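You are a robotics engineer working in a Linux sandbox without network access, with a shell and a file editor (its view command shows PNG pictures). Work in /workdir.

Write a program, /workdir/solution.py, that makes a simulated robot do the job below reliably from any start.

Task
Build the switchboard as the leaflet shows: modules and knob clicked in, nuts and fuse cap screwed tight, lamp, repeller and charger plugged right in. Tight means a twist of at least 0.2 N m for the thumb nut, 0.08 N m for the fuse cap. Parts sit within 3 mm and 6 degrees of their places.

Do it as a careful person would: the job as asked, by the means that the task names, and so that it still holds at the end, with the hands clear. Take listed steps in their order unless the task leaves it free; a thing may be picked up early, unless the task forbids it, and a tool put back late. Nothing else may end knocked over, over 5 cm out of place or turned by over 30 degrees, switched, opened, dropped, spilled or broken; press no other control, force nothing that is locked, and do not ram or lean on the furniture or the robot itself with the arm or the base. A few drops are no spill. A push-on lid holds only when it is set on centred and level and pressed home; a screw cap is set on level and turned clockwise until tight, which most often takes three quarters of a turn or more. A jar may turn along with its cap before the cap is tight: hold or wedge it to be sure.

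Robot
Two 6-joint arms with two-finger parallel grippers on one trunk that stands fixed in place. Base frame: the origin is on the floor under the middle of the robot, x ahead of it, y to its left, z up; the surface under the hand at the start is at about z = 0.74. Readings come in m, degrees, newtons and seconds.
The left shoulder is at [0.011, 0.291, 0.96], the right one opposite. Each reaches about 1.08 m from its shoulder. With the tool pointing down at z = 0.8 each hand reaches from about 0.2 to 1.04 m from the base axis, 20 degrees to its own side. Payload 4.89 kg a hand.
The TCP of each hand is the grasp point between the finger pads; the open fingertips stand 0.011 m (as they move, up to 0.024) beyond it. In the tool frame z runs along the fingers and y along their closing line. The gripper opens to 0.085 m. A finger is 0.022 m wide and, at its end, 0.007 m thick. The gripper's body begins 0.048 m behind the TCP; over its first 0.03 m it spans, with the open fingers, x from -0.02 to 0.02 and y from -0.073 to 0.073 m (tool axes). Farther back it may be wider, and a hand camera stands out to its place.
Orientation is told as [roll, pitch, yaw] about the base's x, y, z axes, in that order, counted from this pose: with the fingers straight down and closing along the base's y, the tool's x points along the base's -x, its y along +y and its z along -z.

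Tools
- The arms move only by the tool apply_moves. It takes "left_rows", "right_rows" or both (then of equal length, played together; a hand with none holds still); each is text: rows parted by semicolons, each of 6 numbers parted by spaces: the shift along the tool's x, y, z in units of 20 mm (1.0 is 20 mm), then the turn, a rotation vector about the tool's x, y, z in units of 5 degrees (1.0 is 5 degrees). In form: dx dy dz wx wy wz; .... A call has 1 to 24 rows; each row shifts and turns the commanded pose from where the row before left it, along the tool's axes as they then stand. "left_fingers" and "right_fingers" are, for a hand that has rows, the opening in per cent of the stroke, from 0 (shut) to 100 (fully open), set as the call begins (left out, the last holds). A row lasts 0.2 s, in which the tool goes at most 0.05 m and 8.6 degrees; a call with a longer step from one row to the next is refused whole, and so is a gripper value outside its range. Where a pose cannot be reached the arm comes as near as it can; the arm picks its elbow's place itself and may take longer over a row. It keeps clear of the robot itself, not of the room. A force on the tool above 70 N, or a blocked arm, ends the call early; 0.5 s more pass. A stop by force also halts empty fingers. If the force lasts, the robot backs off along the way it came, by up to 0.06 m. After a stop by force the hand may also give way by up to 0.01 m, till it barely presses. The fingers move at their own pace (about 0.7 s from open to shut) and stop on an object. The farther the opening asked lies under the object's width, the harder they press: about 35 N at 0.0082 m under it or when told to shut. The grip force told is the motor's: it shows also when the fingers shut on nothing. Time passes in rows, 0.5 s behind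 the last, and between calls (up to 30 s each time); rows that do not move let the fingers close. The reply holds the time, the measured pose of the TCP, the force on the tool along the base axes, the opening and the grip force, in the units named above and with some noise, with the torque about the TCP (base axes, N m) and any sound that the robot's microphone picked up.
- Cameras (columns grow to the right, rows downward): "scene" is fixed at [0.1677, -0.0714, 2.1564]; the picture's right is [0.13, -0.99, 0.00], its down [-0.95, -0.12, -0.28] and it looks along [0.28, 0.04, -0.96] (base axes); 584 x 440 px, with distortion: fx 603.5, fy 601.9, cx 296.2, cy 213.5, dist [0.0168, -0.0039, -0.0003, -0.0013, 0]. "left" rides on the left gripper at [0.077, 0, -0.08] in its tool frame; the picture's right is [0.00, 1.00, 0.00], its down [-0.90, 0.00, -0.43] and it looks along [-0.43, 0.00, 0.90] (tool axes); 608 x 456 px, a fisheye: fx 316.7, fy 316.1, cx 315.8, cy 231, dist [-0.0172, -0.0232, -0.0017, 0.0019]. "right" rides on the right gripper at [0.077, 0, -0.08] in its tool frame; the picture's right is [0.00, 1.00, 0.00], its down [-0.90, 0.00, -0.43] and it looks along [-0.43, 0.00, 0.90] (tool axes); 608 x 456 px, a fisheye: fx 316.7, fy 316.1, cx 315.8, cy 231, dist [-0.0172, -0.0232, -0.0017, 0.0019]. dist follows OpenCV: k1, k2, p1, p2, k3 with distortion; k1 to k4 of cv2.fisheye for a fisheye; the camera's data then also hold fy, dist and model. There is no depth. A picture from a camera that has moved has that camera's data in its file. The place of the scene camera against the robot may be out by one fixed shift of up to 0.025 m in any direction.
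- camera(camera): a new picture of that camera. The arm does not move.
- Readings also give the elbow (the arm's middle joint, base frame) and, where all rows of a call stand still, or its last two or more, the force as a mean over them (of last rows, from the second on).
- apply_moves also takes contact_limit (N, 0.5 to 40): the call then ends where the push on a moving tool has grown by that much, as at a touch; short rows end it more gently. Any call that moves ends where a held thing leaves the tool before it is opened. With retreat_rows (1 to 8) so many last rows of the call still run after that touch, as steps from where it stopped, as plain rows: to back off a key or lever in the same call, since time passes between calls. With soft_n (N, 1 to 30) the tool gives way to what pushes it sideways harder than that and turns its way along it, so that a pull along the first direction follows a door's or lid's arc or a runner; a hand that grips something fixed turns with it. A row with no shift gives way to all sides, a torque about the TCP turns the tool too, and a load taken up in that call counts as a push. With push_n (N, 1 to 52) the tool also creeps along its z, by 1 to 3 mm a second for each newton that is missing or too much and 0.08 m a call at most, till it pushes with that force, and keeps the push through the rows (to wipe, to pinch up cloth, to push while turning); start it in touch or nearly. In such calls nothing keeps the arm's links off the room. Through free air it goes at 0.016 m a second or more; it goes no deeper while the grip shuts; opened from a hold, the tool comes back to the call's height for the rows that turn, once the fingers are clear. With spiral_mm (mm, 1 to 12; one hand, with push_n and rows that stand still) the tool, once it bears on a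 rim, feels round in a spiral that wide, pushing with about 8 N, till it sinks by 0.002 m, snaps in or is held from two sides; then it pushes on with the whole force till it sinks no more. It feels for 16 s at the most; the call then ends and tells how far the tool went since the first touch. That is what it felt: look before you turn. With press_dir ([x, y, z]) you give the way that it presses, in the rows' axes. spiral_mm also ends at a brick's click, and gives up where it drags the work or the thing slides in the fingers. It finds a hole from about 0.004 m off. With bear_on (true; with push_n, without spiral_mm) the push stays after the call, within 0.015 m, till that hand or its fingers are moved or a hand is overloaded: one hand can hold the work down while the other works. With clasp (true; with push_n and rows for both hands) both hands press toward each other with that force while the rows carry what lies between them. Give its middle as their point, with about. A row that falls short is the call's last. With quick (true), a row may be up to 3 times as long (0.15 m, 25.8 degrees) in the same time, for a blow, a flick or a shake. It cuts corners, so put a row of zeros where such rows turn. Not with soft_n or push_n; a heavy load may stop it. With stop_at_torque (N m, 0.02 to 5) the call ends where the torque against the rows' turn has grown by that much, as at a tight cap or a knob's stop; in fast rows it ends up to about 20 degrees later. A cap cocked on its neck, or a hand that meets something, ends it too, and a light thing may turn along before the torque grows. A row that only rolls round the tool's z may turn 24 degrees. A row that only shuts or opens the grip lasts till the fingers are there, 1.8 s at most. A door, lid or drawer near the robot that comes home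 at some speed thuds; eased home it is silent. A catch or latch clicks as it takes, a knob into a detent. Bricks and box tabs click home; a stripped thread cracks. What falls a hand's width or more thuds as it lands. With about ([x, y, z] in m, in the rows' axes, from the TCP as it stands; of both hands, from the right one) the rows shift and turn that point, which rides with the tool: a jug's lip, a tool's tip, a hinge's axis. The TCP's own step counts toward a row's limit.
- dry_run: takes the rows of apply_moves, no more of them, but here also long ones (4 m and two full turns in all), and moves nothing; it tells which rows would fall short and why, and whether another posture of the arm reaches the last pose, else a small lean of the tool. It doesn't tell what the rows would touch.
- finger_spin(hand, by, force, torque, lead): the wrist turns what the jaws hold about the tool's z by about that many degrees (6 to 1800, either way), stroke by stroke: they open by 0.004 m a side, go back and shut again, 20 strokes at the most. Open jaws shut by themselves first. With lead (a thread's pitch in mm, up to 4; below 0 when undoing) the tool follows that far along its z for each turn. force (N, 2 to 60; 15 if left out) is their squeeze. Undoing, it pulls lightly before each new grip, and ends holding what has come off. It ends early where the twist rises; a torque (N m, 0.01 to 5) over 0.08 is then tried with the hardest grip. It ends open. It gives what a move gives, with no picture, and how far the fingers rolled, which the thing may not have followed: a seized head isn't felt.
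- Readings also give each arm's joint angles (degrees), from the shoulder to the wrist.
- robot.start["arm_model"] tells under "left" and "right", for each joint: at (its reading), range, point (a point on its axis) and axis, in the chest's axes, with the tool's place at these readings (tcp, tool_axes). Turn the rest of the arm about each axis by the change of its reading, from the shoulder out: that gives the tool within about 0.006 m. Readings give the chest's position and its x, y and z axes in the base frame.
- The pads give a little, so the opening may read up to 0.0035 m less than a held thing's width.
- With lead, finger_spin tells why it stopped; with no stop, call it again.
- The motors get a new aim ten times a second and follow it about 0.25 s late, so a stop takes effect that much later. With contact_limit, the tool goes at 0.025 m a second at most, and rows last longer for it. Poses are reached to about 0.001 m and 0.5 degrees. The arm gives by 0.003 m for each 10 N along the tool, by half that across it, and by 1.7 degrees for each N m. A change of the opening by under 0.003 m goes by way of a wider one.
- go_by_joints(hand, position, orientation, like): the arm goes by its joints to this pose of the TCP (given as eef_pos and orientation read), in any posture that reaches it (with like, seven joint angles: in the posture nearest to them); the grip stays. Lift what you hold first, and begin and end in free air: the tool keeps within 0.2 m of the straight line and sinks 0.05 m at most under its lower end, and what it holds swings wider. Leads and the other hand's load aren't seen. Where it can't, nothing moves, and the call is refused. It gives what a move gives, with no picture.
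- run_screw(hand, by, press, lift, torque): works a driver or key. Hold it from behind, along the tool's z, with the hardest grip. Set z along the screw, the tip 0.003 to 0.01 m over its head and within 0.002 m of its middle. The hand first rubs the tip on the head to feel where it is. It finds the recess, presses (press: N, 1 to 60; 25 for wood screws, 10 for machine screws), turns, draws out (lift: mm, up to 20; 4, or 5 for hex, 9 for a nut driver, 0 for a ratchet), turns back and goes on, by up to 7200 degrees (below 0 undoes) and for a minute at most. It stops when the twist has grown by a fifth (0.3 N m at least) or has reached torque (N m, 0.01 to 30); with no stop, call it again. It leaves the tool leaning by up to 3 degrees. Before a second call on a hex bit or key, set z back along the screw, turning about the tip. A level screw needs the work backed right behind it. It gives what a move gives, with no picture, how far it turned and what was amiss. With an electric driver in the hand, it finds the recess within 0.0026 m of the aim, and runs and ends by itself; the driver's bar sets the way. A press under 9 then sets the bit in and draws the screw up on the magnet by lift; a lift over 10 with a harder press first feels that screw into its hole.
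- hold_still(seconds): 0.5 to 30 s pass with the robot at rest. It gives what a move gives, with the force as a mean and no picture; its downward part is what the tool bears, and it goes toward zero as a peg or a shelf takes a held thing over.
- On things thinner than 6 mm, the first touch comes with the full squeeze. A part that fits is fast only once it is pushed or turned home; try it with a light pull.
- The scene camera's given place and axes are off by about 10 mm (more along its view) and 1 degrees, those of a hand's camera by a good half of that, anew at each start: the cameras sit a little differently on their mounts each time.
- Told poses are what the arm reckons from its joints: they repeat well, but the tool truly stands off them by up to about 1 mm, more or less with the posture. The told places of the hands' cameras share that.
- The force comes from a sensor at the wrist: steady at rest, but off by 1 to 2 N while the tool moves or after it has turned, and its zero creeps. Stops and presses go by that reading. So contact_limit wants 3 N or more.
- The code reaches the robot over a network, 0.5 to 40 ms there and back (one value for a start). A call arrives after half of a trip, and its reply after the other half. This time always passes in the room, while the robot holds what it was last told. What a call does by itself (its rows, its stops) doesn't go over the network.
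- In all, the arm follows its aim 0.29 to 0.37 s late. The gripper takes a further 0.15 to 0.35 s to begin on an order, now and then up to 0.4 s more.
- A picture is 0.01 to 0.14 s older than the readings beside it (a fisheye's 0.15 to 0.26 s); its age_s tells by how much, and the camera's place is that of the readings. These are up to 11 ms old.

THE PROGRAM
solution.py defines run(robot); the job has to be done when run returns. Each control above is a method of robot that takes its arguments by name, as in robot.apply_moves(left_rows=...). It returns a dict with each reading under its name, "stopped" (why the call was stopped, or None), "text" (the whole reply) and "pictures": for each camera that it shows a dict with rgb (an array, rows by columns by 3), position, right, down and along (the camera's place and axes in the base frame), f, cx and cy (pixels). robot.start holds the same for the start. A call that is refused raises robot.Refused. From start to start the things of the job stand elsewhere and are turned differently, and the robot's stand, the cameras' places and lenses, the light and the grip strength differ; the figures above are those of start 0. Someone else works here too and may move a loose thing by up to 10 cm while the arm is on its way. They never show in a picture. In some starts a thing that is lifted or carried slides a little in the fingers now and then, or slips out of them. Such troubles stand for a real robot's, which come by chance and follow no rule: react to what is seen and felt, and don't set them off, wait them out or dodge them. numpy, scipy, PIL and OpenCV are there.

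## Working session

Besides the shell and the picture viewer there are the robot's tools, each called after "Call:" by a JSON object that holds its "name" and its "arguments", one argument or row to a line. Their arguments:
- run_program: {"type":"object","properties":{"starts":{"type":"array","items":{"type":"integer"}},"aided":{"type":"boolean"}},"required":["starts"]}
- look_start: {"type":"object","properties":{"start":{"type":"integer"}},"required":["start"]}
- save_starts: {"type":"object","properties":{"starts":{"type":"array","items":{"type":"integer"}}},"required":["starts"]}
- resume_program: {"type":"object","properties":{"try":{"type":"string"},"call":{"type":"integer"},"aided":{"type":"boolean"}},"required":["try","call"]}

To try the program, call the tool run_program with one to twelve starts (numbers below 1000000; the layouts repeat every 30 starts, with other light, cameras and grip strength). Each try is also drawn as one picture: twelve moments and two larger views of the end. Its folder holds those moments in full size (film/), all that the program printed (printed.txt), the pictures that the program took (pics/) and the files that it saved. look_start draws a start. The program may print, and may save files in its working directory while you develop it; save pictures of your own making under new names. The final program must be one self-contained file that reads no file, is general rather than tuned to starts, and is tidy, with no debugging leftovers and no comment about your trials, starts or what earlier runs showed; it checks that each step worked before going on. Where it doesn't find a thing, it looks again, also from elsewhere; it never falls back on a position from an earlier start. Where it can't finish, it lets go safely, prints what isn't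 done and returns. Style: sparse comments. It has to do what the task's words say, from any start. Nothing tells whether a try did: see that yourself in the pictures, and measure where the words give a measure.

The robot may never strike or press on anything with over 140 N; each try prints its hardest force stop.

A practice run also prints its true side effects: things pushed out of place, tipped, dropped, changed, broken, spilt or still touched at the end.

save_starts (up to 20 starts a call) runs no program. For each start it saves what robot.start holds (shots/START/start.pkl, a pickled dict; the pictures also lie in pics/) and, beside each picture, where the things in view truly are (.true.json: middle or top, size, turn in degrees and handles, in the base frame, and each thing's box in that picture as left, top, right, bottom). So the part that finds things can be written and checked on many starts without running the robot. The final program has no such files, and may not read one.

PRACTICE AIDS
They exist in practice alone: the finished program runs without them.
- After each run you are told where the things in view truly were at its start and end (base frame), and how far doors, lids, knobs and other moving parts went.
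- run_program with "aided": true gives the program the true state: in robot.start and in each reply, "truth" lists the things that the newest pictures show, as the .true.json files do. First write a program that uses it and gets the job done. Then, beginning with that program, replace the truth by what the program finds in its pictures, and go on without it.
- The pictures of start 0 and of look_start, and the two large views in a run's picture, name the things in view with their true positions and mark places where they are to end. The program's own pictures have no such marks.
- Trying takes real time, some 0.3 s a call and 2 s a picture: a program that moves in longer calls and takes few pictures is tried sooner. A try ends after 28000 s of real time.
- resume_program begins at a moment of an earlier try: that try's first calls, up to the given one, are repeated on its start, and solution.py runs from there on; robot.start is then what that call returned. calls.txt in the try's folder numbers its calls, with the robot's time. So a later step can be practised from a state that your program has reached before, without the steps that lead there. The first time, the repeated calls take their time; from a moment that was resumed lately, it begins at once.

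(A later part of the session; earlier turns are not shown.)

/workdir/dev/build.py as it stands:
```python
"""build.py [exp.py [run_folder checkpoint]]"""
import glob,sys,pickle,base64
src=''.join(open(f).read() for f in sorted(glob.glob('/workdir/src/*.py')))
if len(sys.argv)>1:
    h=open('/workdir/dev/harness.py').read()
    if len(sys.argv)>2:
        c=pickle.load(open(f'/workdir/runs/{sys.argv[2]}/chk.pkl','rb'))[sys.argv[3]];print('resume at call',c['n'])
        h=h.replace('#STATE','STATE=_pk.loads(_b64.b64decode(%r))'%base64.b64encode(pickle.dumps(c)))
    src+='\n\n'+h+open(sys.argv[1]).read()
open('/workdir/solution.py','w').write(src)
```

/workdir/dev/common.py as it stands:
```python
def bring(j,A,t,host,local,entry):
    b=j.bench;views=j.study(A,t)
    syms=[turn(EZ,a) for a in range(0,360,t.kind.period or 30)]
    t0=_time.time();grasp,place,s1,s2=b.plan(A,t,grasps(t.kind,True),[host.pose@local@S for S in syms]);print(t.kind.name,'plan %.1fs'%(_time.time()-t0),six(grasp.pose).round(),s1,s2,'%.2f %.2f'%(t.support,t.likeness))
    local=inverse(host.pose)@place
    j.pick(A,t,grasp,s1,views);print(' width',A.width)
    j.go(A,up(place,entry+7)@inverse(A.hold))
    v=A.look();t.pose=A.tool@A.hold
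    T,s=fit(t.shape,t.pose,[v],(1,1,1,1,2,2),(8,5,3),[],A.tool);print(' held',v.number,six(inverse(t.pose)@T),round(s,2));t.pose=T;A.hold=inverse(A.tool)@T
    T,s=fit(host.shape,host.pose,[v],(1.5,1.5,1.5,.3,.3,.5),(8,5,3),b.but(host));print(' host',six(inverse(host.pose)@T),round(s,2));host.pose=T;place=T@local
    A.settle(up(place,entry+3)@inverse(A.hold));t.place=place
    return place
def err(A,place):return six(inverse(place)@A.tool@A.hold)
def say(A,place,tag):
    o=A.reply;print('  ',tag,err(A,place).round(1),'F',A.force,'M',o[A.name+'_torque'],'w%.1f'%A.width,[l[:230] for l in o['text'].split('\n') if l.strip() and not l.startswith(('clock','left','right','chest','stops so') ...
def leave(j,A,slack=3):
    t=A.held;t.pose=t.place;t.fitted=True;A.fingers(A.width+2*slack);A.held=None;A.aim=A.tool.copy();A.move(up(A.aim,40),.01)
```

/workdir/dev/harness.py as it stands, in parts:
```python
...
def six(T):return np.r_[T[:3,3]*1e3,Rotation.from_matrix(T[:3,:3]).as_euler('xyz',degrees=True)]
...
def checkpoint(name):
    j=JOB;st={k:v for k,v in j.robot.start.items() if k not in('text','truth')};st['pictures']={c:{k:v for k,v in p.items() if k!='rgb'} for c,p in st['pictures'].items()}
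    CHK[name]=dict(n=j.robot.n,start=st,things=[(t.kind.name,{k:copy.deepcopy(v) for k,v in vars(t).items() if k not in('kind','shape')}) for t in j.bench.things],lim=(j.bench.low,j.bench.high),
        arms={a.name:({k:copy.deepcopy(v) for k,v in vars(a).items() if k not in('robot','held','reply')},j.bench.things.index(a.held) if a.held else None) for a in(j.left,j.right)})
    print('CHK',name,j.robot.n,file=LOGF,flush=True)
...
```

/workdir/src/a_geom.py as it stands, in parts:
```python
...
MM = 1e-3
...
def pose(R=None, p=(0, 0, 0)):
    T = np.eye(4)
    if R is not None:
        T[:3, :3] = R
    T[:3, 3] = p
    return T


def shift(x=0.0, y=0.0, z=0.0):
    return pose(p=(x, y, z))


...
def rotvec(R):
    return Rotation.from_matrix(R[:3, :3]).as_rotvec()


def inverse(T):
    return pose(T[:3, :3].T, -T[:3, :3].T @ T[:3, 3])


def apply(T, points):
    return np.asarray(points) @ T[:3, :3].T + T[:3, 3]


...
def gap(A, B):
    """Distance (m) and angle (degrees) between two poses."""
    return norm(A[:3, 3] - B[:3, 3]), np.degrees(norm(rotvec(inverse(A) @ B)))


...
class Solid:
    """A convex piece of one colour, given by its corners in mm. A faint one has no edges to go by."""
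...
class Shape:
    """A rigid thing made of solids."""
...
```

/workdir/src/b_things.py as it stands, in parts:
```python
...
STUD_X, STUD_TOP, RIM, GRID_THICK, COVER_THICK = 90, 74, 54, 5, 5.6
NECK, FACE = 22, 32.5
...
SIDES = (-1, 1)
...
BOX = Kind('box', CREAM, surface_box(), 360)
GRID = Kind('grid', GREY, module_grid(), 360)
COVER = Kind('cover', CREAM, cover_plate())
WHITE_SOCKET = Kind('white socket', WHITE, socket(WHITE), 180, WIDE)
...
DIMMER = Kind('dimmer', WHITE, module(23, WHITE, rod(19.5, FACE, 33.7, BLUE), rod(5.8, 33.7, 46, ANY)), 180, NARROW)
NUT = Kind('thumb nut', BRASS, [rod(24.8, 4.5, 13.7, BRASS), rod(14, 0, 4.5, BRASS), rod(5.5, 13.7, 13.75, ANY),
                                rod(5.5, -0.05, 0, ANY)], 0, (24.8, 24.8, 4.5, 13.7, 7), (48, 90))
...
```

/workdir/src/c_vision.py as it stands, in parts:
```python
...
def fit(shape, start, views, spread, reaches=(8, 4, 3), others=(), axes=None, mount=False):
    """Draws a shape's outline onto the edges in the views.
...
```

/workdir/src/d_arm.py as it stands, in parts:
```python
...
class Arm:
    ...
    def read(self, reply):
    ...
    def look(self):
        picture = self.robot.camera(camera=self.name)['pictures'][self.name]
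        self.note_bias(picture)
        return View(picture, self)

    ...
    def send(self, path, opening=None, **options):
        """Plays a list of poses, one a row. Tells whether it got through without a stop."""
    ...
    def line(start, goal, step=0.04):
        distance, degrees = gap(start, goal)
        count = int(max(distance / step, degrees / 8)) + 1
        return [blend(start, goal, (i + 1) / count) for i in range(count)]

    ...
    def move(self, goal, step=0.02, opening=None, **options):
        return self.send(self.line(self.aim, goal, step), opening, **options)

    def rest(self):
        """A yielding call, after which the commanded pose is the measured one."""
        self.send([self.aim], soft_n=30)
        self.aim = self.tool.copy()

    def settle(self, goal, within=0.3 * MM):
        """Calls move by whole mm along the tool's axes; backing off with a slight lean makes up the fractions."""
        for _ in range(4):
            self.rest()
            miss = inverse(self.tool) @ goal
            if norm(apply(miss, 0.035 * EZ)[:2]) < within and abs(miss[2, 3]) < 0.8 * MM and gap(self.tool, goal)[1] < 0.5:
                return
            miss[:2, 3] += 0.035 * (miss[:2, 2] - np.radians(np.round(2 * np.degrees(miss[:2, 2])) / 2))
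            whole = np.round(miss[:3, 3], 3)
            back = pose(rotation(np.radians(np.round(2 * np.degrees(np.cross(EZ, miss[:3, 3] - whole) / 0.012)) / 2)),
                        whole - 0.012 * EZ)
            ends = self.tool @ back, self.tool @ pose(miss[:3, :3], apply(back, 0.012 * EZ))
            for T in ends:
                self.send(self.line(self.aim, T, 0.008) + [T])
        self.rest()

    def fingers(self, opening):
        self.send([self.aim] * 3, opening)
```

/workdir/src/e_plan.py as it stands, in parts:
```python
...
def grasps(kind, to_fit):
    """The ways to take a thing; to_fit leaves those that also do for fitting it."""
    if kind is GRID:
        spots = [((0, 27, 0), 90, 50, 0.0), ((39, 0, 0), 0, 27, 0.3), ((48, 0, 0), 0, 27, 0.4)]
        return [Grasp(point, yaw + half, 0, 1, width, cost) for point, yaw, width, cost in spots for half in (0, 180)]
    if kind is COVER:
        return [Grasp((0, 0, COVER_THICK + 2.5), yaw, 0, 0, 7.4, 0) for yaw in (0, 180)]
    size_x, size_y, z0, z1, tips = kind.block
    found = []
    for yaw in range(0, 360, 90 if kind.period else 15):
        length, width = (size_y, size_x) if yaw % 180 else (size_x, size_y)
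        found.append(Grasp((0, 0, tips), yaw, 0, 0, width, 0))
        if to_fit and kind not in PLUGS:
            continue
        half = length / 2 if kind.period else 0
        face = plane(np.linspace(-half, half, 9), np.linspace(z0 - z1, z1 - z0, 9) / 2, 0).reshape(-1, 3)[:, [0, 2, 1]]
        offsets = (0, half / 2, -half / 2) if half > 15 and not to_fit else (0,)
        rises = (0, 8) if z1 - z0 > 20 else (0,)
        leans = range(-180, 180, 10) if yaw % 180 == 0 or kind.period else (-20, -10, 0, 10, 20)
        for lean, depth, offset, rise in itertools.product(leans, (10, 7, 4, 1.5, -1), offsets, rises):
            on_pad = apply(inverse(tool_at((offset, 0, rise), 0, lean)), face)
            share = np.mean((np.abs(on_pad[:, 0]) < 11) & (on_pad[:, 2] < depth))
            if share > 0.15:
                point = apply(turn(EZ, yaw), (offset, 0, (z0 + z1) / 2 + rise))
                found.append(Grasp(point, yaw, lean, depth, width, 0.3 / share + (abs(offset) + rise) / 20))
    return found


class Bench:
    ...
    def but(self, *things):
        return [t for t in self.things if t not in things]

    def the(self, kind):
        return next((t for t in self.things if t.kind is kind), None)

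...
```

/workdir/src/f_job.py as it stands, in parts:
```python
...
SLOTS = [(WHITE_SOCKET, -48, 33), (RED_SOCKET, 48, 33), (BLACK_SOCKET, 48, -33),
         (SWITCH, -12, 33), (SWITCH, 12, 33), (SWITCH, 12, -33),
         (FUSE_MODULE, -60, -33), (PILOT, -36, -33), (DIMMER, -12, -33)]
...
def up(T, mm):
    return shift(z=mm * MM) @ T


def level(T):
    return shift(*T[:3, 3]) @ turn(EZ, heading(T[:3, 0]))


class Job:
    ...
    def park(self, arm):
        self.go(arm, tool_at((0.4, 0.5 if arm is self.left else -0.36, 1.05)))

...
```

Call:
{"name": "resume_program", "arguments": {
  "try": "013_start11",
  "call": 61
}}

```text
start 11: the program ran to its end; ended at 326 s after 151 calls; force stops 0; side effects: none; picture: runs/017_start11/film.png
truly, at the start (base frame, m): surface box middle [0.752, 0.0, 0.777], turned 12.0 degrees; module grid middle [0.48, 0.292, 0.752], turned -41.0 degrees; cover plate middle [0.774, 0.318, 0.772], turned -102.0 degrees; cartridge fuse middle [0.654, -0.449, 0.752], turned -26.0 degrees; socket module middle [0.788, -0.17, 0.764], turned -90.0 degrees; switch module middle [0.703, -0.155, 0.766], turned -90.0 degrees; switch module middle [0.703, -0.199, 0.766], turned -90.0 degrees; socket module middle [0.788, -0.245, 0.764], turned -90.0 degrees; fuse module middle [0.703, -0.243, 0.77], turned -90.0 degrees; pilot module middle [0.703, -0.287, 0.765], turned -90.0 degrees; dimmer module middle [0.703, -0.331, 0.771], turned -90.0 degrees; switch module middle [0.703, -0.375, 0.766], turned -90.0 degrees; socket module middle [0.788, -0.32, 0.764], turned -90.0 degrees; thumb nut middle [0.489, -0.166, 0.747], turned -138.0 degrees; thumb nut middle [0.63, -0.249, 0.755], turned -127.0 degrees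; fuse cap middle [0.647, -0.313, 0.76], turned -22.0 degrees
truly, at the end (base frame, m): surface box middle [0.752, 0.0, 0.777], turned 12.0 degrees; module grid middle [0.753, 0.0, 0.792], turned 12.0 degrees; cover plate middle [0.774, 0.318, 0.772], turned -102.0 degrees; cartridge fuse middle [0.654, -0.449, 0.752], turned -26.0 degrees; socket module middle [0.788, -0.17, 0.764], turned -90.0 degrees; switch module middle [0.703, -0.155, 0.766], turned -90.0 degrees; switch module middle [0.703, -0.199, 0.766], turned -90.0 degrees; socket module middle [0.788, -0.245, 0.764], turned -90.0 degrees; fuse module middle [0.703, -0.243, 0.77], turned -90.0 degrees; pilot module middle [0.703, -0.287, 0.765], turned -90.0 degrees; dimmer module middle [0.703, -0.331, 0.771], turned -90.0 degrees; switch module middle [0.703, -0.375, 0.766], turned -90.0 degrees; socket module middle [0.788, -0.32, 0.764], turned -90.0 degrees; thumb nut middle [0.489, -0.166, 0.747], turned -138.0 degrees; thumb nut middle [0.63, -0.249, 0.755], turned -127.0 degrees; fuse cap middle [0.647, -0.313, 0.76], turned -22.0 degrees
dth: 0.0502
right_finger_force: 0.0
right_joint angles: [22.3, 30.9, 0.0, 86.7, 117.5, 90.0, 109.2]
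right_elbow: [0.2591, -0.331, 1.3249]
right joints allow a turn about the tool's z of: [60.0, -280.0]
chest position: [0.0, 0.0, 0.9599]
chest axes: [[1.0, 0.0, 0.0], [0.0, 1.0, 0.0], [0.0, 0.0, 1.0]]
4(0.03 -0.09 0.2)(0.12 0.12 3.1)(0.12 0.12 6.1)(0.13 -0.08 18.0) [ 0.06 -0.05  0.04]
7(0.05 0.12 0.2)(0.45 -0.07 3.2)(0.24 0.33 6.3)(0.25 -0.07 18.0) [ 0.01  0.1  -0.24]
4(-0.16 0.02 0.5)(0.15 -0.07 3.4)(0.04 0.13 6.9)(0.13 0.33 18.7) [-0.13  0.07  0.23]
13(-0.55 -0.09 0.1)(-0.45 0.11 3.4)(-0.55 -0.09 6.3)(-0.49 -0.17 18.3) [ 0.04 -0.15  0.06]
10(-0.05 0.02 -0.1)(0.11 -0.02 2.7)(-0.14 0.05 5.9)(-0.04 0.09 17.7) [-0.2   0.04  0.17]
13(-0.07 -0.51 0.5)(-0.16 -0.49 3.4)(0.03 -0.54 6.1)(-0.14 -0.39 18.6) [ 0.07  0.12 -0.4 ]
13(-0.48 0.20 -0.3)(-0.18 0.10 2.6)(-0.02 -0.02 6.0)(-0.18 0.10 17.6) [-0.14 -0.17 -0.06]
13(0.08 0.09 -0.3)(-0.02 0.07 2.9)(-0.10 -0.04 6.0)(0.15 0.21 18.4) [ 0.12 -0.02 -0.24]
10(0.04 -0.08 0.6)(0.17 -0.35 3.2)(0.04 -0.30 5.9)(0.17 0.10 18.1) [ 0.05 -0.44 -0.2 ]
13(0.80 -0.04 -0.1)(0.70 -0.04 2.5)(0.80 -0.04 5.7)(0.91 -0.13 17.7) [0.09 0.36 0.26]
{'end': 212}
```

```bash
cd /workdir && cp src/d_arm.py dev/d_arm_fraction.txt
python - <<'E'
p='src/d_arm.py';s=open(p).read()
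a=s.index('    def settle(');b=s.index('    def fingers(')
s=s[:a]+'''    def settle(self, goal):
        """Calls move the tool by whole mm and half degrees; this takes the nearest such step to goal."""
        self.rest()
        for _ in range(2):
            miss = inverse(self.tool) @ goal
            if np.abs(miss[:3, 3]).max() > 0.6 * MM or np.degrees(np.abs(rotvec(miss))).max() > 0.35:
                self.send(self.line(self.aim, goal, 0.004) + [goal], soft_n=30)
                self.aim = self.tool.copy()

'''+s[b:]
open(p,'w').write(s)
E
cat dev/common.py > dev/e3.py; cat >> dev/e3.py <<'E'
def main(j):
    b=j.bench;R=j.right;g=b.the(GRID)
    for (k,x,y),d in zip(SLOTS,[(0,0,0),(2.5,0,0),(0,2.5,0),(2.5,0,0),(0,2.5,0),(-2,-2,0),(0,0,0),(0,0,0),(0,0,0)]):
        t=[t for t in b.things if t.kind is k and not t.fitted][0]
        place=bring(j,R,t,g,shift(x*MM,y*MM,(GRID_THICK-NECK)*MM),22);H=inverse(R.hold)
        R.settle(up(place@shift(d[0]*MM,d[1]*MM),25)@H);say(R,place,'hover');R.move(up(R.aim,-28),.003,contact_limit=5);say(R,place,'down')
        if err(R,place)[2]>15:
            R.send([R.aim]*3,push_n=9,spiral_mm=4);say(R,place,'spiral');R.aim=R.tool.copy()
            R.move(up(R.aim,-25),.003,contact_limit=6);say(R,place,'down')
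        if err(R,place)[2]>15:break
        for f in(8,12,16,20,25,30) if k in(WHITE_SOCKET,DIMMER) else (25,):
            R.send([R.aim]*5,push_n=f);say(R,place,f)
        R.rest();say(R,place,'rest')
        R.move(up(R.aim,4),.002,contact_limit=5);say(R,place,'pull')
        leave(j,R);R.look();checkpoint(k.name)
E
python dev/build.py dev/e3.py 013_start11 grid
```

```text
resume at call 61
```

Call:
{"name": "resume_program", "arguments": {
  "try": "013_start11",
  "call": 61
}}

```text
start 11: the program ran to its end; ended at 519 s after 237 calls; force stops 0; side effects: none; picture: runs/018_start11/film.png
truly, at the start (base frame, m): surface box middle [0.752, 0.0, 0.777], turned 12.0 degrees; module grid middle [0.48, 0.292, 0.752], turned -41.0 degrees; cover plate middle [0.774, 0.318, 0.772], turned -102.0 degrees; cartridge fuse middle [0.654, -0.449, 0.752], turned -26.0 degrees; socket module middle [0.788, -0.17, 0.764], turned -90.0 degrees; switch module middle [0.703, -0.155, 0.766], turned -90.0 degrees; switch module middle [0.703, -0.199, 0.766], turned -90.0 degrees; socket module middle [0.788, -0.245, 0.764], turned -90.0 degrees; fuse module middle [0.703, -0.243, 0.77], turned -90.0 degrees; pilot module middle [0.703, -0.287, 0.765], turned -90.0 degrees; dimmer module middle [0.703, -0.331, 0.771], turned -90.0 degrees; switch module middle [0.703, -0.375, 0.766], turned -90.0 degrees; socket module middle [0.788, -0.32, 0.764], turned -90.0 degrees; thumb nut middle [0.489, -0.166, 0.747], turned -138.0 degrees; thumb nut middle [0.63, -0.249, 0.755], turned -127.0 degrees; fuse cap middle [0.647, -0.313, 0.76], turned -22.0 degrees
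truly, at the end (base frame, m): surface box middle [0.752, 0.0, 0.777], turned 12.0 degrees; module grid middle [0.752, 0.0, 0.792], turned 12.0 degrees; cover plate middle [0.774, 0.318, 0.772], turned -102.0 degrees; cartridge fuse middle [0.654, -0.449, 0.752], turned -26.0 degrees; socket module middle [0.698, 0.023, 0.793], turned 12.0 degrees; switch module middle [0.757, 0.035, 0.796], turned -168.0 degrees; switch module middle [0.733, 0.03, 0.796], turned -168.0 degrees; socket module middle [0.792, 0.042, 0.794], turned 12.0 degrees; fuse module middle [0.7, -0.044, 0.8], turned -168.0 degrees; pilot module middle [0.723, -0.039, 0.795], turned 12.0 degrees; dimmer module middle [0.747, -0.035, 0.801], turned 12.0 degrees; switch module middle [0.77, -0.029, 0.796], turned 12.0 degrees; socket module middle [0.805, -0.022, 0.794], turned 12.0 degrees; thumb nut middle [0.63, -0.249, 0.755], turned -127.0 degrees; fuse cap middle [0.647, -0.313, 0.76], turned -22.0 degrees; dimmer knob middle [0.781, -0.432, 0.748], turned 117.0 degrees
46. 180.   0. 180.] 6 3 0.74 0.83
 width 46.0
 held 33 [0.47 0.51 0.15 0.18 0.29 0.29] 0.67
 host [-0.52  0.82 -0.31  1.04 -0.37  0.07] 0.79
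   hover [-0.   0.6 25.5 -0.3  0.3 -0.1] F [ 0.1  0.  -0.3] M [-0.01, 0.02, 0.0] w46.0 [] 
   down [-0.3  0.1  6.5 -0.3  0.3 -0.1] F [ 0.2  0.2 -1.6] M [0.03, -0.04, 0.01] w46.0 [] STOP
   25 [-0.2  0.2  0.1 -0.8  0.3  0. ] F [-6.1 -3.  22.8] M [-0.33, 0.2, 0.0] w46.0 ['heard: snap'] 
   rest [-0.2  0.3  0.1 -0.8  0.3  0. ] F [-5.9 -2.7 22.8] M [-0.39, 0.21, -0.01] w46.0 [] 
   pull [-0.1  0.2  0.1 -1.   0.3  0. ] F [0.  0.2 0.2] M [-0.14, 0.03, 0.01] w46.0 [] STOP
pilot light plan 0.1s [  0.   0.  46. 180.   0.  -0.] 6 1.6 0.83 0.80
 width 46.0
 held 38 [ 1.07  0.21 -0.24  0.49 -2.8  -0.18] 0.67
 host [-1.49 -0.31  0.06 -1.38  0.39 -0.3 ] 0.71
   hover [ 0.3 -0.1 25.   0.1  0.  -0. ] F [-0.1  0.  -0.2] M [-0.01, -0.02, 0.0] w46.0 [] 
   down [-0.1 -0.1 11.5  0.1  0.1 -0. ] F [ 0.3 -0.1 -2.3] M [0.05, -0.07, -0.02] w46.0 [] STOP
   25 [-1.  -0.3 -0.   0.2 -0.1 -0. ] F [-4.3 -2.  16.9] M [-0.13, 0.3, -0.02] w46.0 ['heard: snap'] 
   rest [-1.1 -0.3 -0.1  0.2 -0.1 -0. ] F [-4.3 -2.1 16.5] M [-0.1, 0.28, -0.02] w46.0 [] 
   pull [-1.  -0.4 -0.   0.1 -0.2 -0. ] F [0.2 0.  0.8] M [-0.05, 0.14, -0.02] w46.0 [] STOP
dimmer plan 0.1s [  0.   0.  46. 180.   0.  -0.] 6 1.6 0.81 0.80
 width 46.0
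 held 43 [-0.13  0.27 -0.09  0.15 -1.54 -0.24] 0.72
 host [ 1.13  0.42  0.13  0.54 -0.17  0.16] 0.72
   hover [ 0.6 -0.2 25.2 -0.   0.1 -0.4] F [ 0.4  0.1 -0.5] M [-0.01, 0.06, -0.01] w46.0 [] 
   down [ 0.2  0.   5.6 -0.   0.1 -0.4] F [ 0.2  0.4 -0.5] M [0.02, -0.08, 0.0] w46.0 [] STOP
   8 [ 0.4 -0.   5.2 -0.   0.1 -0.4] F [-1.8 -1.3  7.9] M [0.02, 0.1, 0.01] w46.0 [] 
   12 [ 0.3  0.1  3.  -0.   0.1 -0.4] F [-2.3 -1.2  8.2] M [0.04, 0.03, 0.01] w46.0 [] 
   16 [ 0.2 -0.2 -0.2  0.2  0.1 -0.4] F [-3.3 -1.6 15.6] M [-0.14, 0.21, 0.0] w46.0 ['heard: snap'] 
   20 [ 0.2 -0.1 -0.2  0.2  0.  -0.4] F [-4.1 -2.2 19.4] M [-0.15, 0.27, -0.01] w46.0 [] 
   25 [ 0.  -0.2 -0.4  0.2  0.  -0.4] F [-5.  -2.6 23.2] M [-0.15, 0.32, 0.01] w46.0 [] 
   30 [-0.4 -0.1 -0.7  0.2  0.2 -0.4] F [-5.4 -1.8 28.5] M [-0.2, 0.17, -0.03] w46.0 [] 
   rest [-0.4 -0.1 -0.7  0.2  0.2 -0.4] F [-5.1 -1.3 28.3] M [-0.26, 0.2, 0.0] w46.0 [] 
   pull [-0.4 -0.  -0.6  0.3  0.1 -0.4] F [0.6 0.5 0.3] M [-0.08, 0.01, 0.01] w46.0 [] STOP
{'white socket': 89, 'red socket': 116, 'black socket': 142, 'switch': 221, 'fuse module': 244, 'pilot light': 268, 'dimmer': 298, 'end': 298}
```

```bash
cd /workdir && head -62 runs/018_start11/printed.txt | grep -v "rest\|pull\|width" | cut -c1-260; python dev/pv.py 018 3 28z 38z 38 43z 44 44n
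```

```text
white socket plan 0.4s [  0.   0.  46. 180.   0.  90.] 6 3 0.76 0.89
 held 3 [-0.1   0.23 -0.22  0.31  0.2  -0.3 ] 0.69
 host [ 0.79 -0.84 -1.9  -0.22  0.26 -0.07] 0.74
   hover [-0.5  0.5 25.   0.1  0.2  0.1] F [-0.1  0.1 -0.1] M [-0.02, -0.01, 0.0] w46.7 [] 
   down [ 0.2 -0.4 -0.2 -0.3  0.   0.1] F [-0.3  0.3  1.5] M [0.02, -0.05, 0.0] w46.7 ['heard: snap'] STOP
   8 [ 0.2 -0.4 -0.2 -0.3  0.   0.1] F [-1.8 -0.7  6.2] M [0.02, 0.02, 0.01] w46.7 [] 
   12 [ 0.2 -0.3 -0.3 -0.2  0.   0.1] F [-3.3 -1.6 12. ] M [0.0, 0.07, 0.01] w46.7 [] 
   16 [ 0.2 -0.3 -0.3 -0.2  0.   0.1] F [-3.7 -2.3 16.1] M [-0.02, 0.16, 0.0] w46.7 [] 
   20 [-0.  -0.4 -0.3 -0.2  0.1  0.1] F [-4.8 -2.7 20. ] M [-0.06, 0.19, 0.0] w46.7 [] 
   25 [-0.1 -0.4 -0.3 -0.2  0.1  0.1] F [-6.1 -3.3 24.1] M [-0.08, 0.2, 0.0] w46.7 [] 
   30 [-0.1 -0.5 -0.3 -0.2  0.1  0.1] F [-7.2 -4.4 29.7] M [-0.05, 0.28, 0.0] w46.7 [] 
red socket plan 0.1s [  0.   0.  46. 180.   0.  90.] 6 3 0.78 0.85
 held 8 [ 0.18 -0.11  0.52  0.14  0.26 -0.1 ] 0.68
 host [ 0.47 -0.08  0.07  0.11 -0.39 -0.  ] 0.76
   hover [ 2.   0.  25.3  0.1  0.1  0.1] F [ 0.2  0.  -0.7] M [0.01, 0.03, 0.01] w47.1 [] 
   down [ 2.3  0.2 21.8  0.   0.1  0.1] F [-0.3  0.1  1.1] M [0.02, -0.04, -0.01] w47.1 [] STOP
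   spiral [ 1.1 -1.5 -0.2 -0.3 -0.1  0.1] F [-0.6 -0.2  1.6] M [0.0, -0.1, -0.01] w47.1 ['the right tool went since the first touch: [0.0011, 0.0017, -0.0219]', 'heard: snap', 'stopped in row 3 (right hand): it sank and bears again, or is held from two sides; 
   down [ 1.1 -1.5 -0.2 -0.3 -0.1  0.1] F [ 0.2 -0.3  0.7] M [0.03, -0.01, -0.01] w47.1 [] STOP
   25 [ 1.  -1.6 -0.2 -0.3 -0.   0.1] F [-5.4 -3.4 25.2] M [-0.07, 0.25, -0.01] w47.1 [] 
black socket plan 0.0s [  0.   0.  46. 180.   0.  90.] 6 3 0.82 0.84
 held 13 [-0.47  0.07  0.39  0.4  -0.22 -0.16] 0.61
 host [-0.16  0.48  0.66 -0.26 -0.1  -0.08] 0.85
   hover [-0.2  2.3 24.9 -0.  -0.1  0. ] F [ 0.1  0.3 -0.8] M [-0.03, 0.01, 0.0] w46.7 [] 
   down [-0.2  2.3 20.7 -0.  -0.1  0. ] F [0.  0.  1.1] M [-0.03, -0.02, 0.0] w46.7 [] STOP
   spiral [ 0.3  0.  -1.  -0.4 -0.4  0. ] F [-0.4  0.1  1.7] M [-0.02, -0.12, -0.01] w46.7 ['the right tool went since the first touch: [-0.0007, 0.0019, -0.0216]', 'heard: snap', 'stopped in row 3 (right hand): it sank and bears again, or is held from two sid
   down [ 0.3  0.1 -1.  -0.3 -0.4  0. ] F [0.5 0.1 0.5] M [-0.01, -0.02, -0.01] w46.7 [] STOP
   25 [ 0.1  0.1 -1.1 -0.3 -0.3  0. ] F [-5.9 -3.  25.1] M [-0.09, 0.27, -0.01] w46.7 [] 
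switch plan 0.3s [  0.   0.  46. 180.   0. 180.] 6 1.6 0.72 0.82
 held 18 [-0.21  0.1  -2.18  1.37  4.18  0.92] 0.57
 host [-0.33 -0.14 -0.76  0.58  0.34 -0.13] 0.78
   hover [ 1.8  0.2 24.6  0.   0.3 -0.2] F [-0.4 -0.4 -0.3] M [0.05, -0.06, 0.0] w46.0 [] 
   down [ 2.4  0.6 18.9  0.   0.2 -0.2] F [ 0.4 -0.2  1.8] M [0.04, 0.06, 0.01] w46.0 [] STOP
   spiral [-0.9  0.6  8.8 -0.3  0.5  0.4] F [2.  1.4 1.8] M [-0.09, 0.11, 0.04] w46.0 ['the right tool went since the first touch: [-0.0031, -0.0002, -0.0098]', 'stopped in row 3 (right hand): it sank and bears again, or is held from two sides; the commanded p
   down [-1.   0.6  8.1 -0.4  0.3  0.4] F [ 1.1  0.4 -1.3] M [-0.01, 0.0, 0.05] w46.0 ['heard: pop'] STOP
   25 [-0.5  0.4 -1.9 -0.1  0.6  0.3] F [-4.8 -1.9 15.2] M [0.07, 0.41, 0.02] w46.0 ['heard: snap'] 
switch plan 0.1s [  0.   0.  46. 180.   0. 180.] 6 1.6 0.68 0.82
 held 23 [-0.68  0.14 -1.8   1.28  4.02  0.95] 0.58
 host [-1.13  0.2  -0.18  0.15  0.12  0.02] 0.75
   hover [ 0.1  3.1 25.   0.2 -0.3 -0. ] F [-0.2 -0.2 -0.2] M [0.02, -0.04, -0.01] w46.0 [] 
   down [ 0.2  3.2 20.1  0.2 -0.3 -0.1] F [-0.1  0.2  1.3] M [0.0, -0.02, -0.01] w46.0 [] STOP
   spiral [ 1.8 -1.4  3.8  0.6  0.8  0.7] F [0.3 1.2 1.9] M [-0.07, 0.03, -0.02] w46.0 ['the right tool went since the first touch: [0.0034, -0.0042, -0.0159]', 'stopped in row 3 (right hand): it sank and bears again, or is held from two sides; the commanded p
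   down [ 1.7 -1.4  3.2  0.6  0.8  0.8] F [0.3 0.6 0.5] M [-0.02, 0.06, -0.01] w46.0 [] STOP
   25 [ 2.1 -1.4 -2.2  0.6  1.   0.8] F [-6.1 -1.4 21.7] M [-0.08, 0.39, 0.0] w46.0 ['heard: snap'] 
switch plan 0.1s [  0.   0.  46. 180.   0.  -0.] 6 3 0.68 0.71
 held 28 [-1.63  0.42 -2.64 -0.55 -1.83  0.5 ] 0.54
 host [ 1.57 -1.12  0.62 -0.21 -0.12 -0.08] 0.72
```

View /workdir/view/a.png

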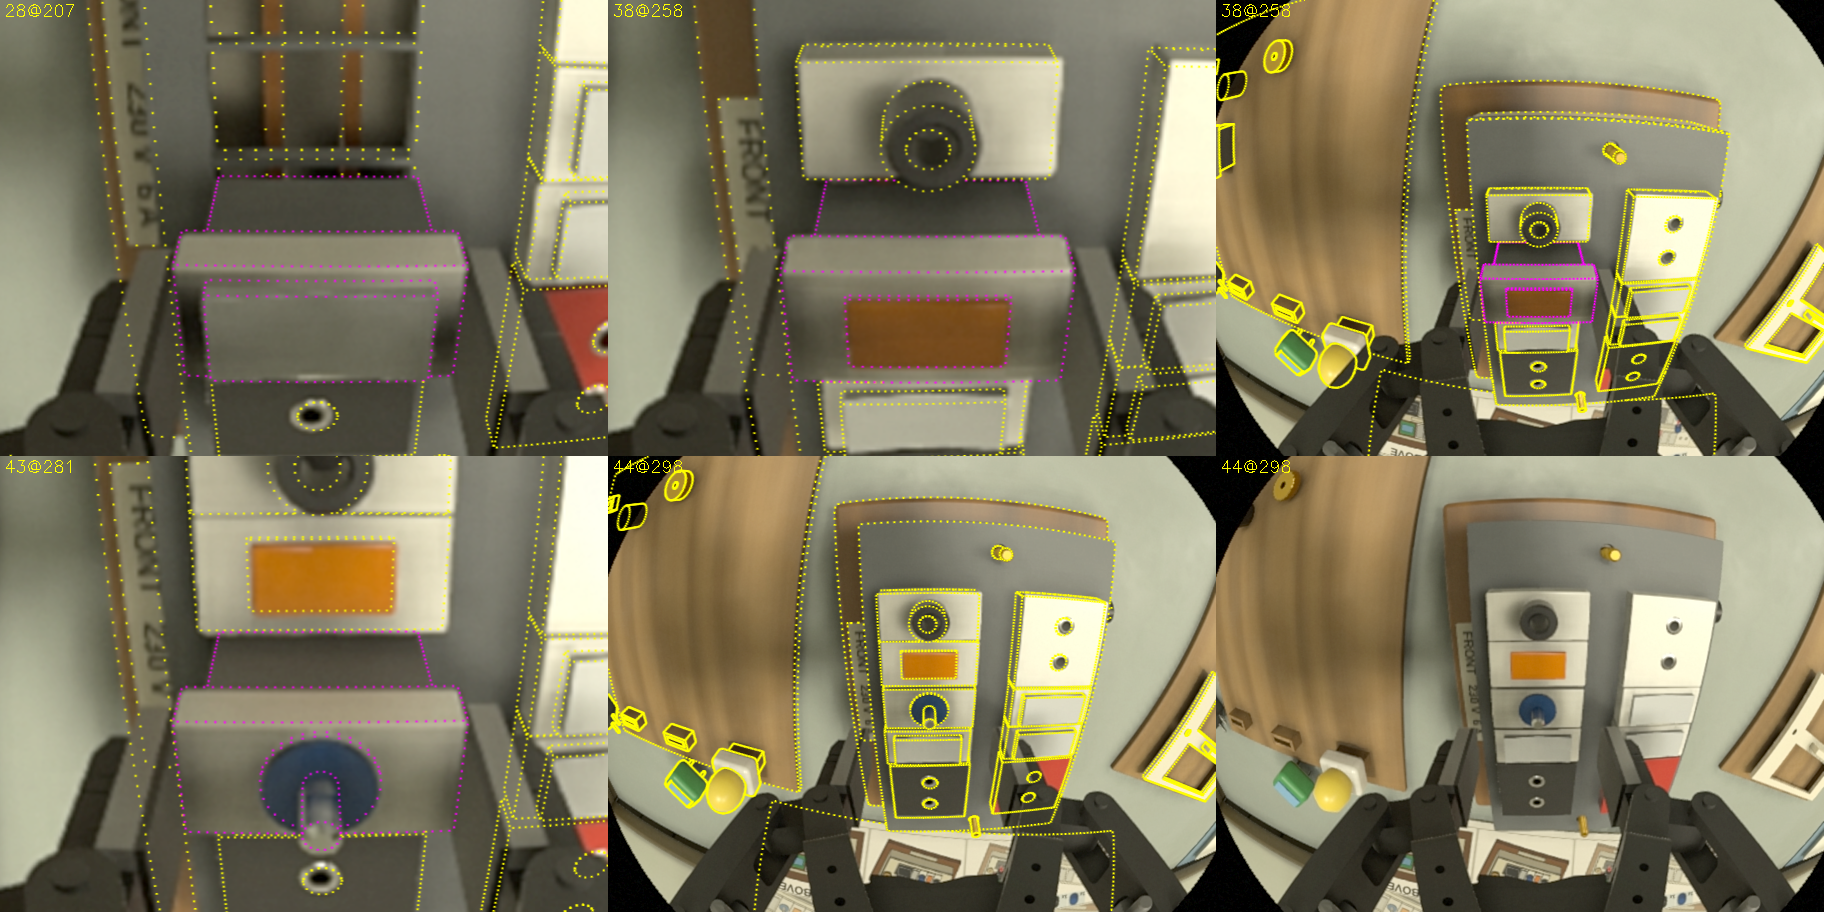

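```bash
cd /workdir
python - <<'E'
p='dev/common.py';s=open(p).read()
s=s.replace("(1,1,1,1,2,2),(8,5,3),[],A.tool)","(.5,.5,.1,.05,.1,.3),(8,5,3),[],A.tool)").replace("(1.5,1.5,1.5,.3,.3,.5)","(1.5,1.5,1.5,.01,.01,.3)")
s=s.replace("    T,s=fit(host.shape,host.pose,[v],(1.5,1.5,1.5,.01,.01,.3),(8,5,3),b.but(host))","    whole(j,v,[t])\n    T,s=fit(host.shape,host.pose,[v],(.5,.5,.05,.01,.01,.1),(4,3),b.but(host))")
s+='''def whole(j,v,others):
    b=j.bench;c=b.the(BOX);c.fitted=True;parts=[t for t in b.things if t.fitted]
    sh=Shape([Solid(apply(inverse(c.pose)@t.pose,s.corners)/MM,s.colour,pitch=4,faint=s.faint) for t in parts for s in t.shape.solids])
    T,s=fit(sh,c.pose,[v],(1.5,1.5,1.5,.01,.01,.3),(8,5,3),others);print(' whole',six(inverse(c.pose)@T),round(s,2));D=T@inverse(c.pose)
    for t in parts:t.pose=D@t.pose
def tidy(j):
    b=j.bench;c=b.the(BOX);b.the(GRID).pose=c.pose@shift(z=RIM*MM)
    for k,x,y in SLOTS:
        P=c.pose@shift(x*MM,y*MM,(RIM+GRID_THICK-NECK)*MM);t=min([t for t in b.things if t.kind is k],key=lambda t:gap(t.pose,P)[0]);t.pose=P
'''
open(p,'w').write(s)
E
cat dev/common.py > dev/e3.py; cat >> dev/e3.py <<'E'
def main(j):
    b=j.bench;R=j.right;L=j.left;c=b.the(BOX);tidy(j);j.park(R)
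    place=bring(j,L,b.the(COVER),c,shift(z=(RIM+GRID_THICK)*MM),18)
    say(L,place,'hover');L.move(up(L.aim,-24),.003,contact_limit=5);say(L,place,'down')
    if err(L,place)[2]>3:
        L.send([L.aim]*3,push_n=9,spiral_mm=4);say(L,place,'spiral')
    L.look();leave(j,L);L.look();j.park(L);checkpoint('cover')
    for s,t in zip(SIDES,[t for t in b.things if t.kind is NUT]):
        place=bring(j,R,t,c,shift(s*.09,0,(RIM+GRID_THICK+COVER_THICK)*MM),10)
        say(R,place,'hover');R.move(up(R.aim,-15),.003,contact_limit=4);say(R,place,'down');R.look();checkpoint('nut%d'%s)
        if s>0:R.send([R.aim]*3,push_n=8,spiral_mm=3);say(R,place,'spiral')
        for i in range(3):
            R.read(j.robot.finger_spin(hand='right',by=[360,1440,1800][i],force=15,torque=.3,lead=1));say(R,place,'spin');print(R.reply['right_joint angles'][6])
            if R.reply['stopped']:break
        R.rest();R.look();leave(j,R,0);R.look()
    checkpoint('nuts')
E
python dev/build.py dev/e3.py 018_start11 dimmer
```

```text
resume at call 298
```

Call:
{"name": "resume_program", "arguments": {
  "try": "018_start11",
  "call": 298
}}

```text
start 11: the program ran to its end; ended at 531 s after 5 calls; force stops 0; side effects: none; picture: runs/019_start11/film.png
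truly, at the start (base frame, m): surface box middle [0.752, 0.0, 0.777], turned 12.0 degrees; module grid middle [0.48, 0.292, 0.752], turned -41.0 degrees; cover plate middle [0.774, 0.318, 0.772], turned -102.0 degrees; cartridge fuse middle [0.654, -0.449, 0.752], turned -26.0 degrees; socket module middle [0.788, -0.17, 0.764], turned -90.0 degrees; switch module middle [0.703, -0.155, 0.766], turned -90.0 degrees; switch module middle [0.703, -0.199, 0.766], turned -90.0 degrees; socket module middle [0.788, -0.245, 0.764], turned -90.0 degrees; fuse module middle [0.703, -0.243, 0.77], turned -90.0 degrees; pilot module middle [0.703, -0.287, 0.765], turned -90.0 degrees; dimmer module middle [0.703, -0.331, 0.771], turned -90.0 degrees; switch module middle [0.703, -0.375, 0.766], turned -90.0 degrees; socket module middle [0.788, -0.32, 0.764], turned -90.0 degrees; thumb nut middle [0.489, -0.166, 0.747], turned -138.0 degrees; thumb nut middle [0.63, -0.249, 0.755], turned -127.0 degrees; fuse cap middle [0.647, -0.313, 0.76], turned -22.0 degrees
truly, at the end (base frame, m): surface box middle [0.752, 0.0, 0.777], turned 12.0 degrees; module grid middle [0.752, 0.0, 0.792], turned 12.0 degrees; cover plate middle [0.774, 0.318, 0.772], turned -102.0 degrees; cartridge fuse middle [0.654, -0.449, 0.752], turned -26.0 degrees; socket module middle [0.698, 0.023, 0.793], turned 12.0 degrees; switch module middle [0.757, 0.035, 0.796], turned -168.0 degrees; switch module middle [0.733, 0.03, 0.796], turned -168.0 degrees; socket module middle [0.792, 0.042, 0.794], turned 12.0 degrees; fuse module middle [0.7, -0.044, 0.8], turned -168.0 degrees; pilot module middle [0.723, -0.039, 0.795], turned 12.0 degrees; dimmer module middle [0.747, -0.035, 0.801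], turned 12.0 degrees; switch module middle [0.77, -0.029, 0.796], turned 12.0 degrees; socket module middle [0.805, -0.022, 0.794], turned 12.0 degrees; thumb nut middle [0.489, -0.166, 0.747], turned -138.0 degrees; thumb nut middle [0.63, -0.249, 0.755], turned -127.0 degrees; fuse cap middle [0.647, -0.313, 0.76], turned -22.0 degrees
Traceback (most recent call last):
  File "solution.py", line 1258, in run
    try:main(j)
        ~~~~^^^
  File "solution.py", line 1291, in main
    place=bring(j,L,b.the(COVER),c,shift(z=(RIM+GRID_THICK)*MM),18)
  File "solution.py", line 1265, in bring
    t0=_time.time();grasp,place,s1,s2=b.plan(A,t,grasps(t.kind,True),[host.pose@local@S for S in syms]);print(t.kind.name,'plan %.1fs'%(_time.time()-t0),six(grasp.pose).round(),s1,s2,'%.2f %.2f'%(t.support,t.likeness))
                    ^^^^^^^^^^^^^^^^^
TypeError: cannot unpack non-iterable NoneType object

{'end': 303}
```

```bash
cd /workdir && sed -i 's/Grasp((0, 0, COVER_THICK + 2.5)/Grasp((0, 0, FACE - NECK + 2)/' src/e_plan.py && python dev/build.py dev/e3.py 018_start11 dimmer
```

```text
resume at call 298
```

Call:
{"name": "resume_program", "arguments": {
  "try": "018_start11",
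  "call": 298
}}

```text
start 11: the program ran to its end; ended at 776 s after 53 calls; force stops 0; side effects: none; picture: runs/020_start11/film.png
truly, at the start (base frame, m): surface box middle [0.752, 0.0, 0.777], turned 12.0 degrees; module grid middle [0.48, 0.292, 0.752], turned -41.0 degrees; cover plate middle [0.774, 0.318, 0.772], turned -102.0 degrees; cartridge fuse middle [0.654, -0.449, 0.752], turned -26.0 degrees; socket module middle [0.788, -0.17, 0.764], turned -90.0 degrees; switch module middle [0.703, -0.155, 0.766], turned -90.0 degrees; switch module middle [0.703, -0.199, 0.766], turned -90.0 degrees; socket module middle [0.788, -0.245, 0.764], turned -90.0 degrees; fuse module middle [0.703, -0.243, 0.77], turned -90.0 degrees; pilot module middle [0.703, -0.287, 0.765], turned -90.0 degrees; dimmer module middle [0.703, -0.331, 0.771], turned -90.0 degrees; switch module middle [0.703, -0.375, 0.766], turned -90.0 degrees; socket module middle [0.788, -0.32, 0.764], turned -90.0 degrees; thumb nut middle [0.489, -0.166, 0.747], turned -138.0 degrees; thumb nut middle [0.63, -0.249, 0.755], turned -127.0 degrees; fuse cap middle [0.647, -0.313, 0.76], turned -22.0 degrees
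truly, at the end (base frame, m): surface box middle [0.752, 0.001, 0.777], turned 12.0 degrees; module grid middle [0.752, 0.001, 0.792], turned 12.0 degrees; cover plate middle [0.751, 0.001, 0.81], turned -168.0 degrees; cartridge fuse middle [0.654, -0.449, 0.752], turned -26.0 degrees; socket module middle [0.698, 0.023, 0.793], turned 12.0 degrees; switch module middle [0.757, 0.035, 0.796], turned -168.0 degrees; switch module middle [0.733, 0.03, 0.796], turned -168.0 degrees; socket module middle [0.792, 0.043, 0.794], turned 12.0 degrees; fuse module middle [0.7, -0.044, 0.8], turned -168.0 degrees; pilot module middle [0.723, -0.039, 0.795], turned 12.0 degrees; dimmer module middle [0.747, -0.034, 0.8], turned 12.0 degrees; switch module middle [0.771, -0.029, 0.796], turned 12.0 degrees; socket module middle [0.806, -0.022, 0.794], turned 12.0 degrees; thumb nut middle [0.489, -0.166, 0.747], turned -138.0 degrees; thumb nut middle [0.664, -0.018, 0.812], turned -143.0 degrees; fuse cap middle [0.647, -0.313, 0.76], turned -22.0 degrees
cover plan 0.2s [  0.   0.  37. 180.   0. 180.] 6 1.6 0.89 0.93
 width 8.0
 held 3 [-0.    0.41  0.17 -0.05 -0.12  0.05] 0.75
 whole [-0.78  1.19  1.53 -0.   -0.04 -0.42] 0.7
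 host [ 0.61 -0.19  0.05  0.    0.    0.39] 0.89
   hover [-0.   0.1 20.6 -0.1  0.   0.1] F [-0.7  0.2 -1.2] M [-0.03, -0.12, 0.02] w8.0 [] 
   down [-0.  -0.3 10.2 -0.1  0.   0.1] F [ 0.1 -0.1 -0.9] M [0.03, 0.03, 0.01] w8.0 [] STOP
   spiral [-1.   0.7  0.2 -0.3 -0.2  0.1] F [ 2.8 -1.1 -1.4] M [0.1, -0.03, -0.02] w8.0 ['the left tool went since the first touch: [-0.0014, 0.0008, -0.0001]', 'stopped in row 3 (left hand): it sank and bears again, or is held from two sides; the commanded pose is now the measured one'] STOP
thumb nut plan 1.1s [   0.    0.   31. -180.    0. -165.] 6 3 0.85 0.84
 width 25.1
 held 9 [-0.41  0.1  -0.08 -0.    0.03 -0.  ] 0.79
 whole [-0.02 -0.89 -1.06 -0.02 -0.04 -0.17] 0.64
 host [ 0.43 -0.14 -0.04  0.   -0.    0.17] 0.9
   hover [-0.   0.5 12.7 -0.1  0.   0.2] F [-0.3  0.1 -0.6] M [-0.03, -0.04, -0.01] w25.1 [] 
   down [-0.  -0.   6.7 -0.2 -0.   0.1] F [ 0.4 -0.2  1.2] M [-0.01, 0.04, -0.02] w25.1 [] STOP
   spin [-0.4  0.1  5.8  0.1 -0.2  0.1] F [ 0.1  0.  -0.1] M [0.01, 0.03, -0.01] w38.4 ['fingers rolled: 360.0', 'strokes: 4'] 
-4.1
   spin [   0.7    0.9    4.    -0.1   -0.1 -159.6] F [ 0.4 -1.3 -1. ] M [0.22, 0.18, 0.07] w38.0 ['fingers rolled: 1060.0', 'strokes: 7'] 
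155.6
   spin [-1.1 -0.6  3.4  0.4  0.4 25.1] F [0.1 0.  0.1] M [-0.01, -0.02, -0.01] w38.4 ['fingers rolled: 765.0', 'strokes: 7', 'stopped: the twist at the wrist rose to the torque asked for'] STOP
-29.2
Traceback (most recent call last):
  File "solution.py", line 1258, in run
    try:main(j)
        ~~~~^^^
  File "solution.py", line 1297, in main
    place=bring(j,R,t,c,shift(s*.09,0,(RIM+GRID_THICK+COVER_THICK)*MM),10)
  File "solution.py", line 1265, in bring
    t0=_time.time();grasp,place,s1,s2=b.plan(A,t,grasps(t.kind,True),[host.pose@local@S for S in syms]);print(t.kind.name,'plan %.1fs'%(_time.time()-t0),six(grasp.pose).round(),s1,s2,'%.2f %.2f'%(t.support,t.likeness))
                    ^^^^^^^^^^^^^^^^^
TypeError: cannot unpack non-iterable NoneType object

{'cover': 321, 'nut-1': 339, 'end': 351}
```

```bash
cd /workdir && sed -n '/^33[7-9]/,/^347/p' runs/020_start11/log.txt | cut -c1-330; python dev/pv.py 020 3 3 4n 9z 10zn 11zn 12zn
```

```text
337 t594 r  {'soft_n': 30, 'right_rows': 3} p[664.4 -17.6 848.6] o[-0.2, -0.2, 27.2] F[-0.3, 0.1, -0.6] M[-0.03, -0.04, -0.01] w25.1 g38.4 
338 t595 r  {'contact_limit': 4, 'right_rows': 6} p[664.5 -18.1 842.6] o[-0.3, -0.2, 27.1] F[0.4, -0.2, 1.2] M[-0.01, 0.04, -0.02] w25.1 g37.7 ["stopped in row 5 (right hand): the force on the tool changed by as much as was asked; the commanded pose now lies on the row's line, as far along as the tool got"]
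339 camera {'camera': 'right'} pic 10
CHK nut-1 339
340 t625 r finger_spin {'by': 360, 'force': 15, 'torque': 0.3, 'lead': 1} p[664.4 -18.1 841.8] o[-0.1, -0.5, 27.1] F[0.1, 0.0, -0.1] M[0.01, 0.03, -0.01] w38.4 g0.0 ['fingers rolled: 360.0', 'strokes: 4']
341 t694 r finger_spin {'by': 1440, 'force': 15, 'torque': 0.3, 'lead': 1} p[664.7 -18.1 840. ] o[-0.2, -0.2, -132.6] F[0.4, -1.3, -1.0] M[0.22, 0.18, 0.07] w38.0 g0.0 ['fingers rolled: 1060.0', 'strokes: 7']
342 t765 r finger_spin {'by': 1800, 'force': 15, 'torque': 0.3, 'lead': 1} p[664.  -18.7 839.4] o[0.3, 0.1, 52.1] F[0.1, 0.0, 0.1] M[-0.01, -0.02, -0.01] w38.4 g0.0 ['fingers rolled: 765.0', 'strokes: 7', 'stopped: the twist at the wrist rose to the torque asked for']
343 t766 r  {'soft_n': 30, 'right_rows': 1} p[664.  -18.7 839.4] o[0.3, 0.1, 52.1] F[0.0, -0.1, -0.1] M[0.01, 0.0, 0.0] w38.4 g0.1 
344 camera {'camera': 'right'} pic 11
345 t768 r  {'right_fingers': 45.02, 'right_rows': 3} p[664.  -18.7 839.4] o[0.3, 0.1, 52.1] F[0.2, -0.2, -0.2] M[0.02, 0.02, 0.0] w38.4 g0.1 
346 t769 r  {'right_rows': 5} p[664.2 -18.7 879.3] o[0.3, 0.1, 52.1] F[-0.2, 0.1, -0.3] M[-0.02, -0.02, -0.01] w38.4 g0.1 
347 camera {'camera': 'right'} pic 12
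```

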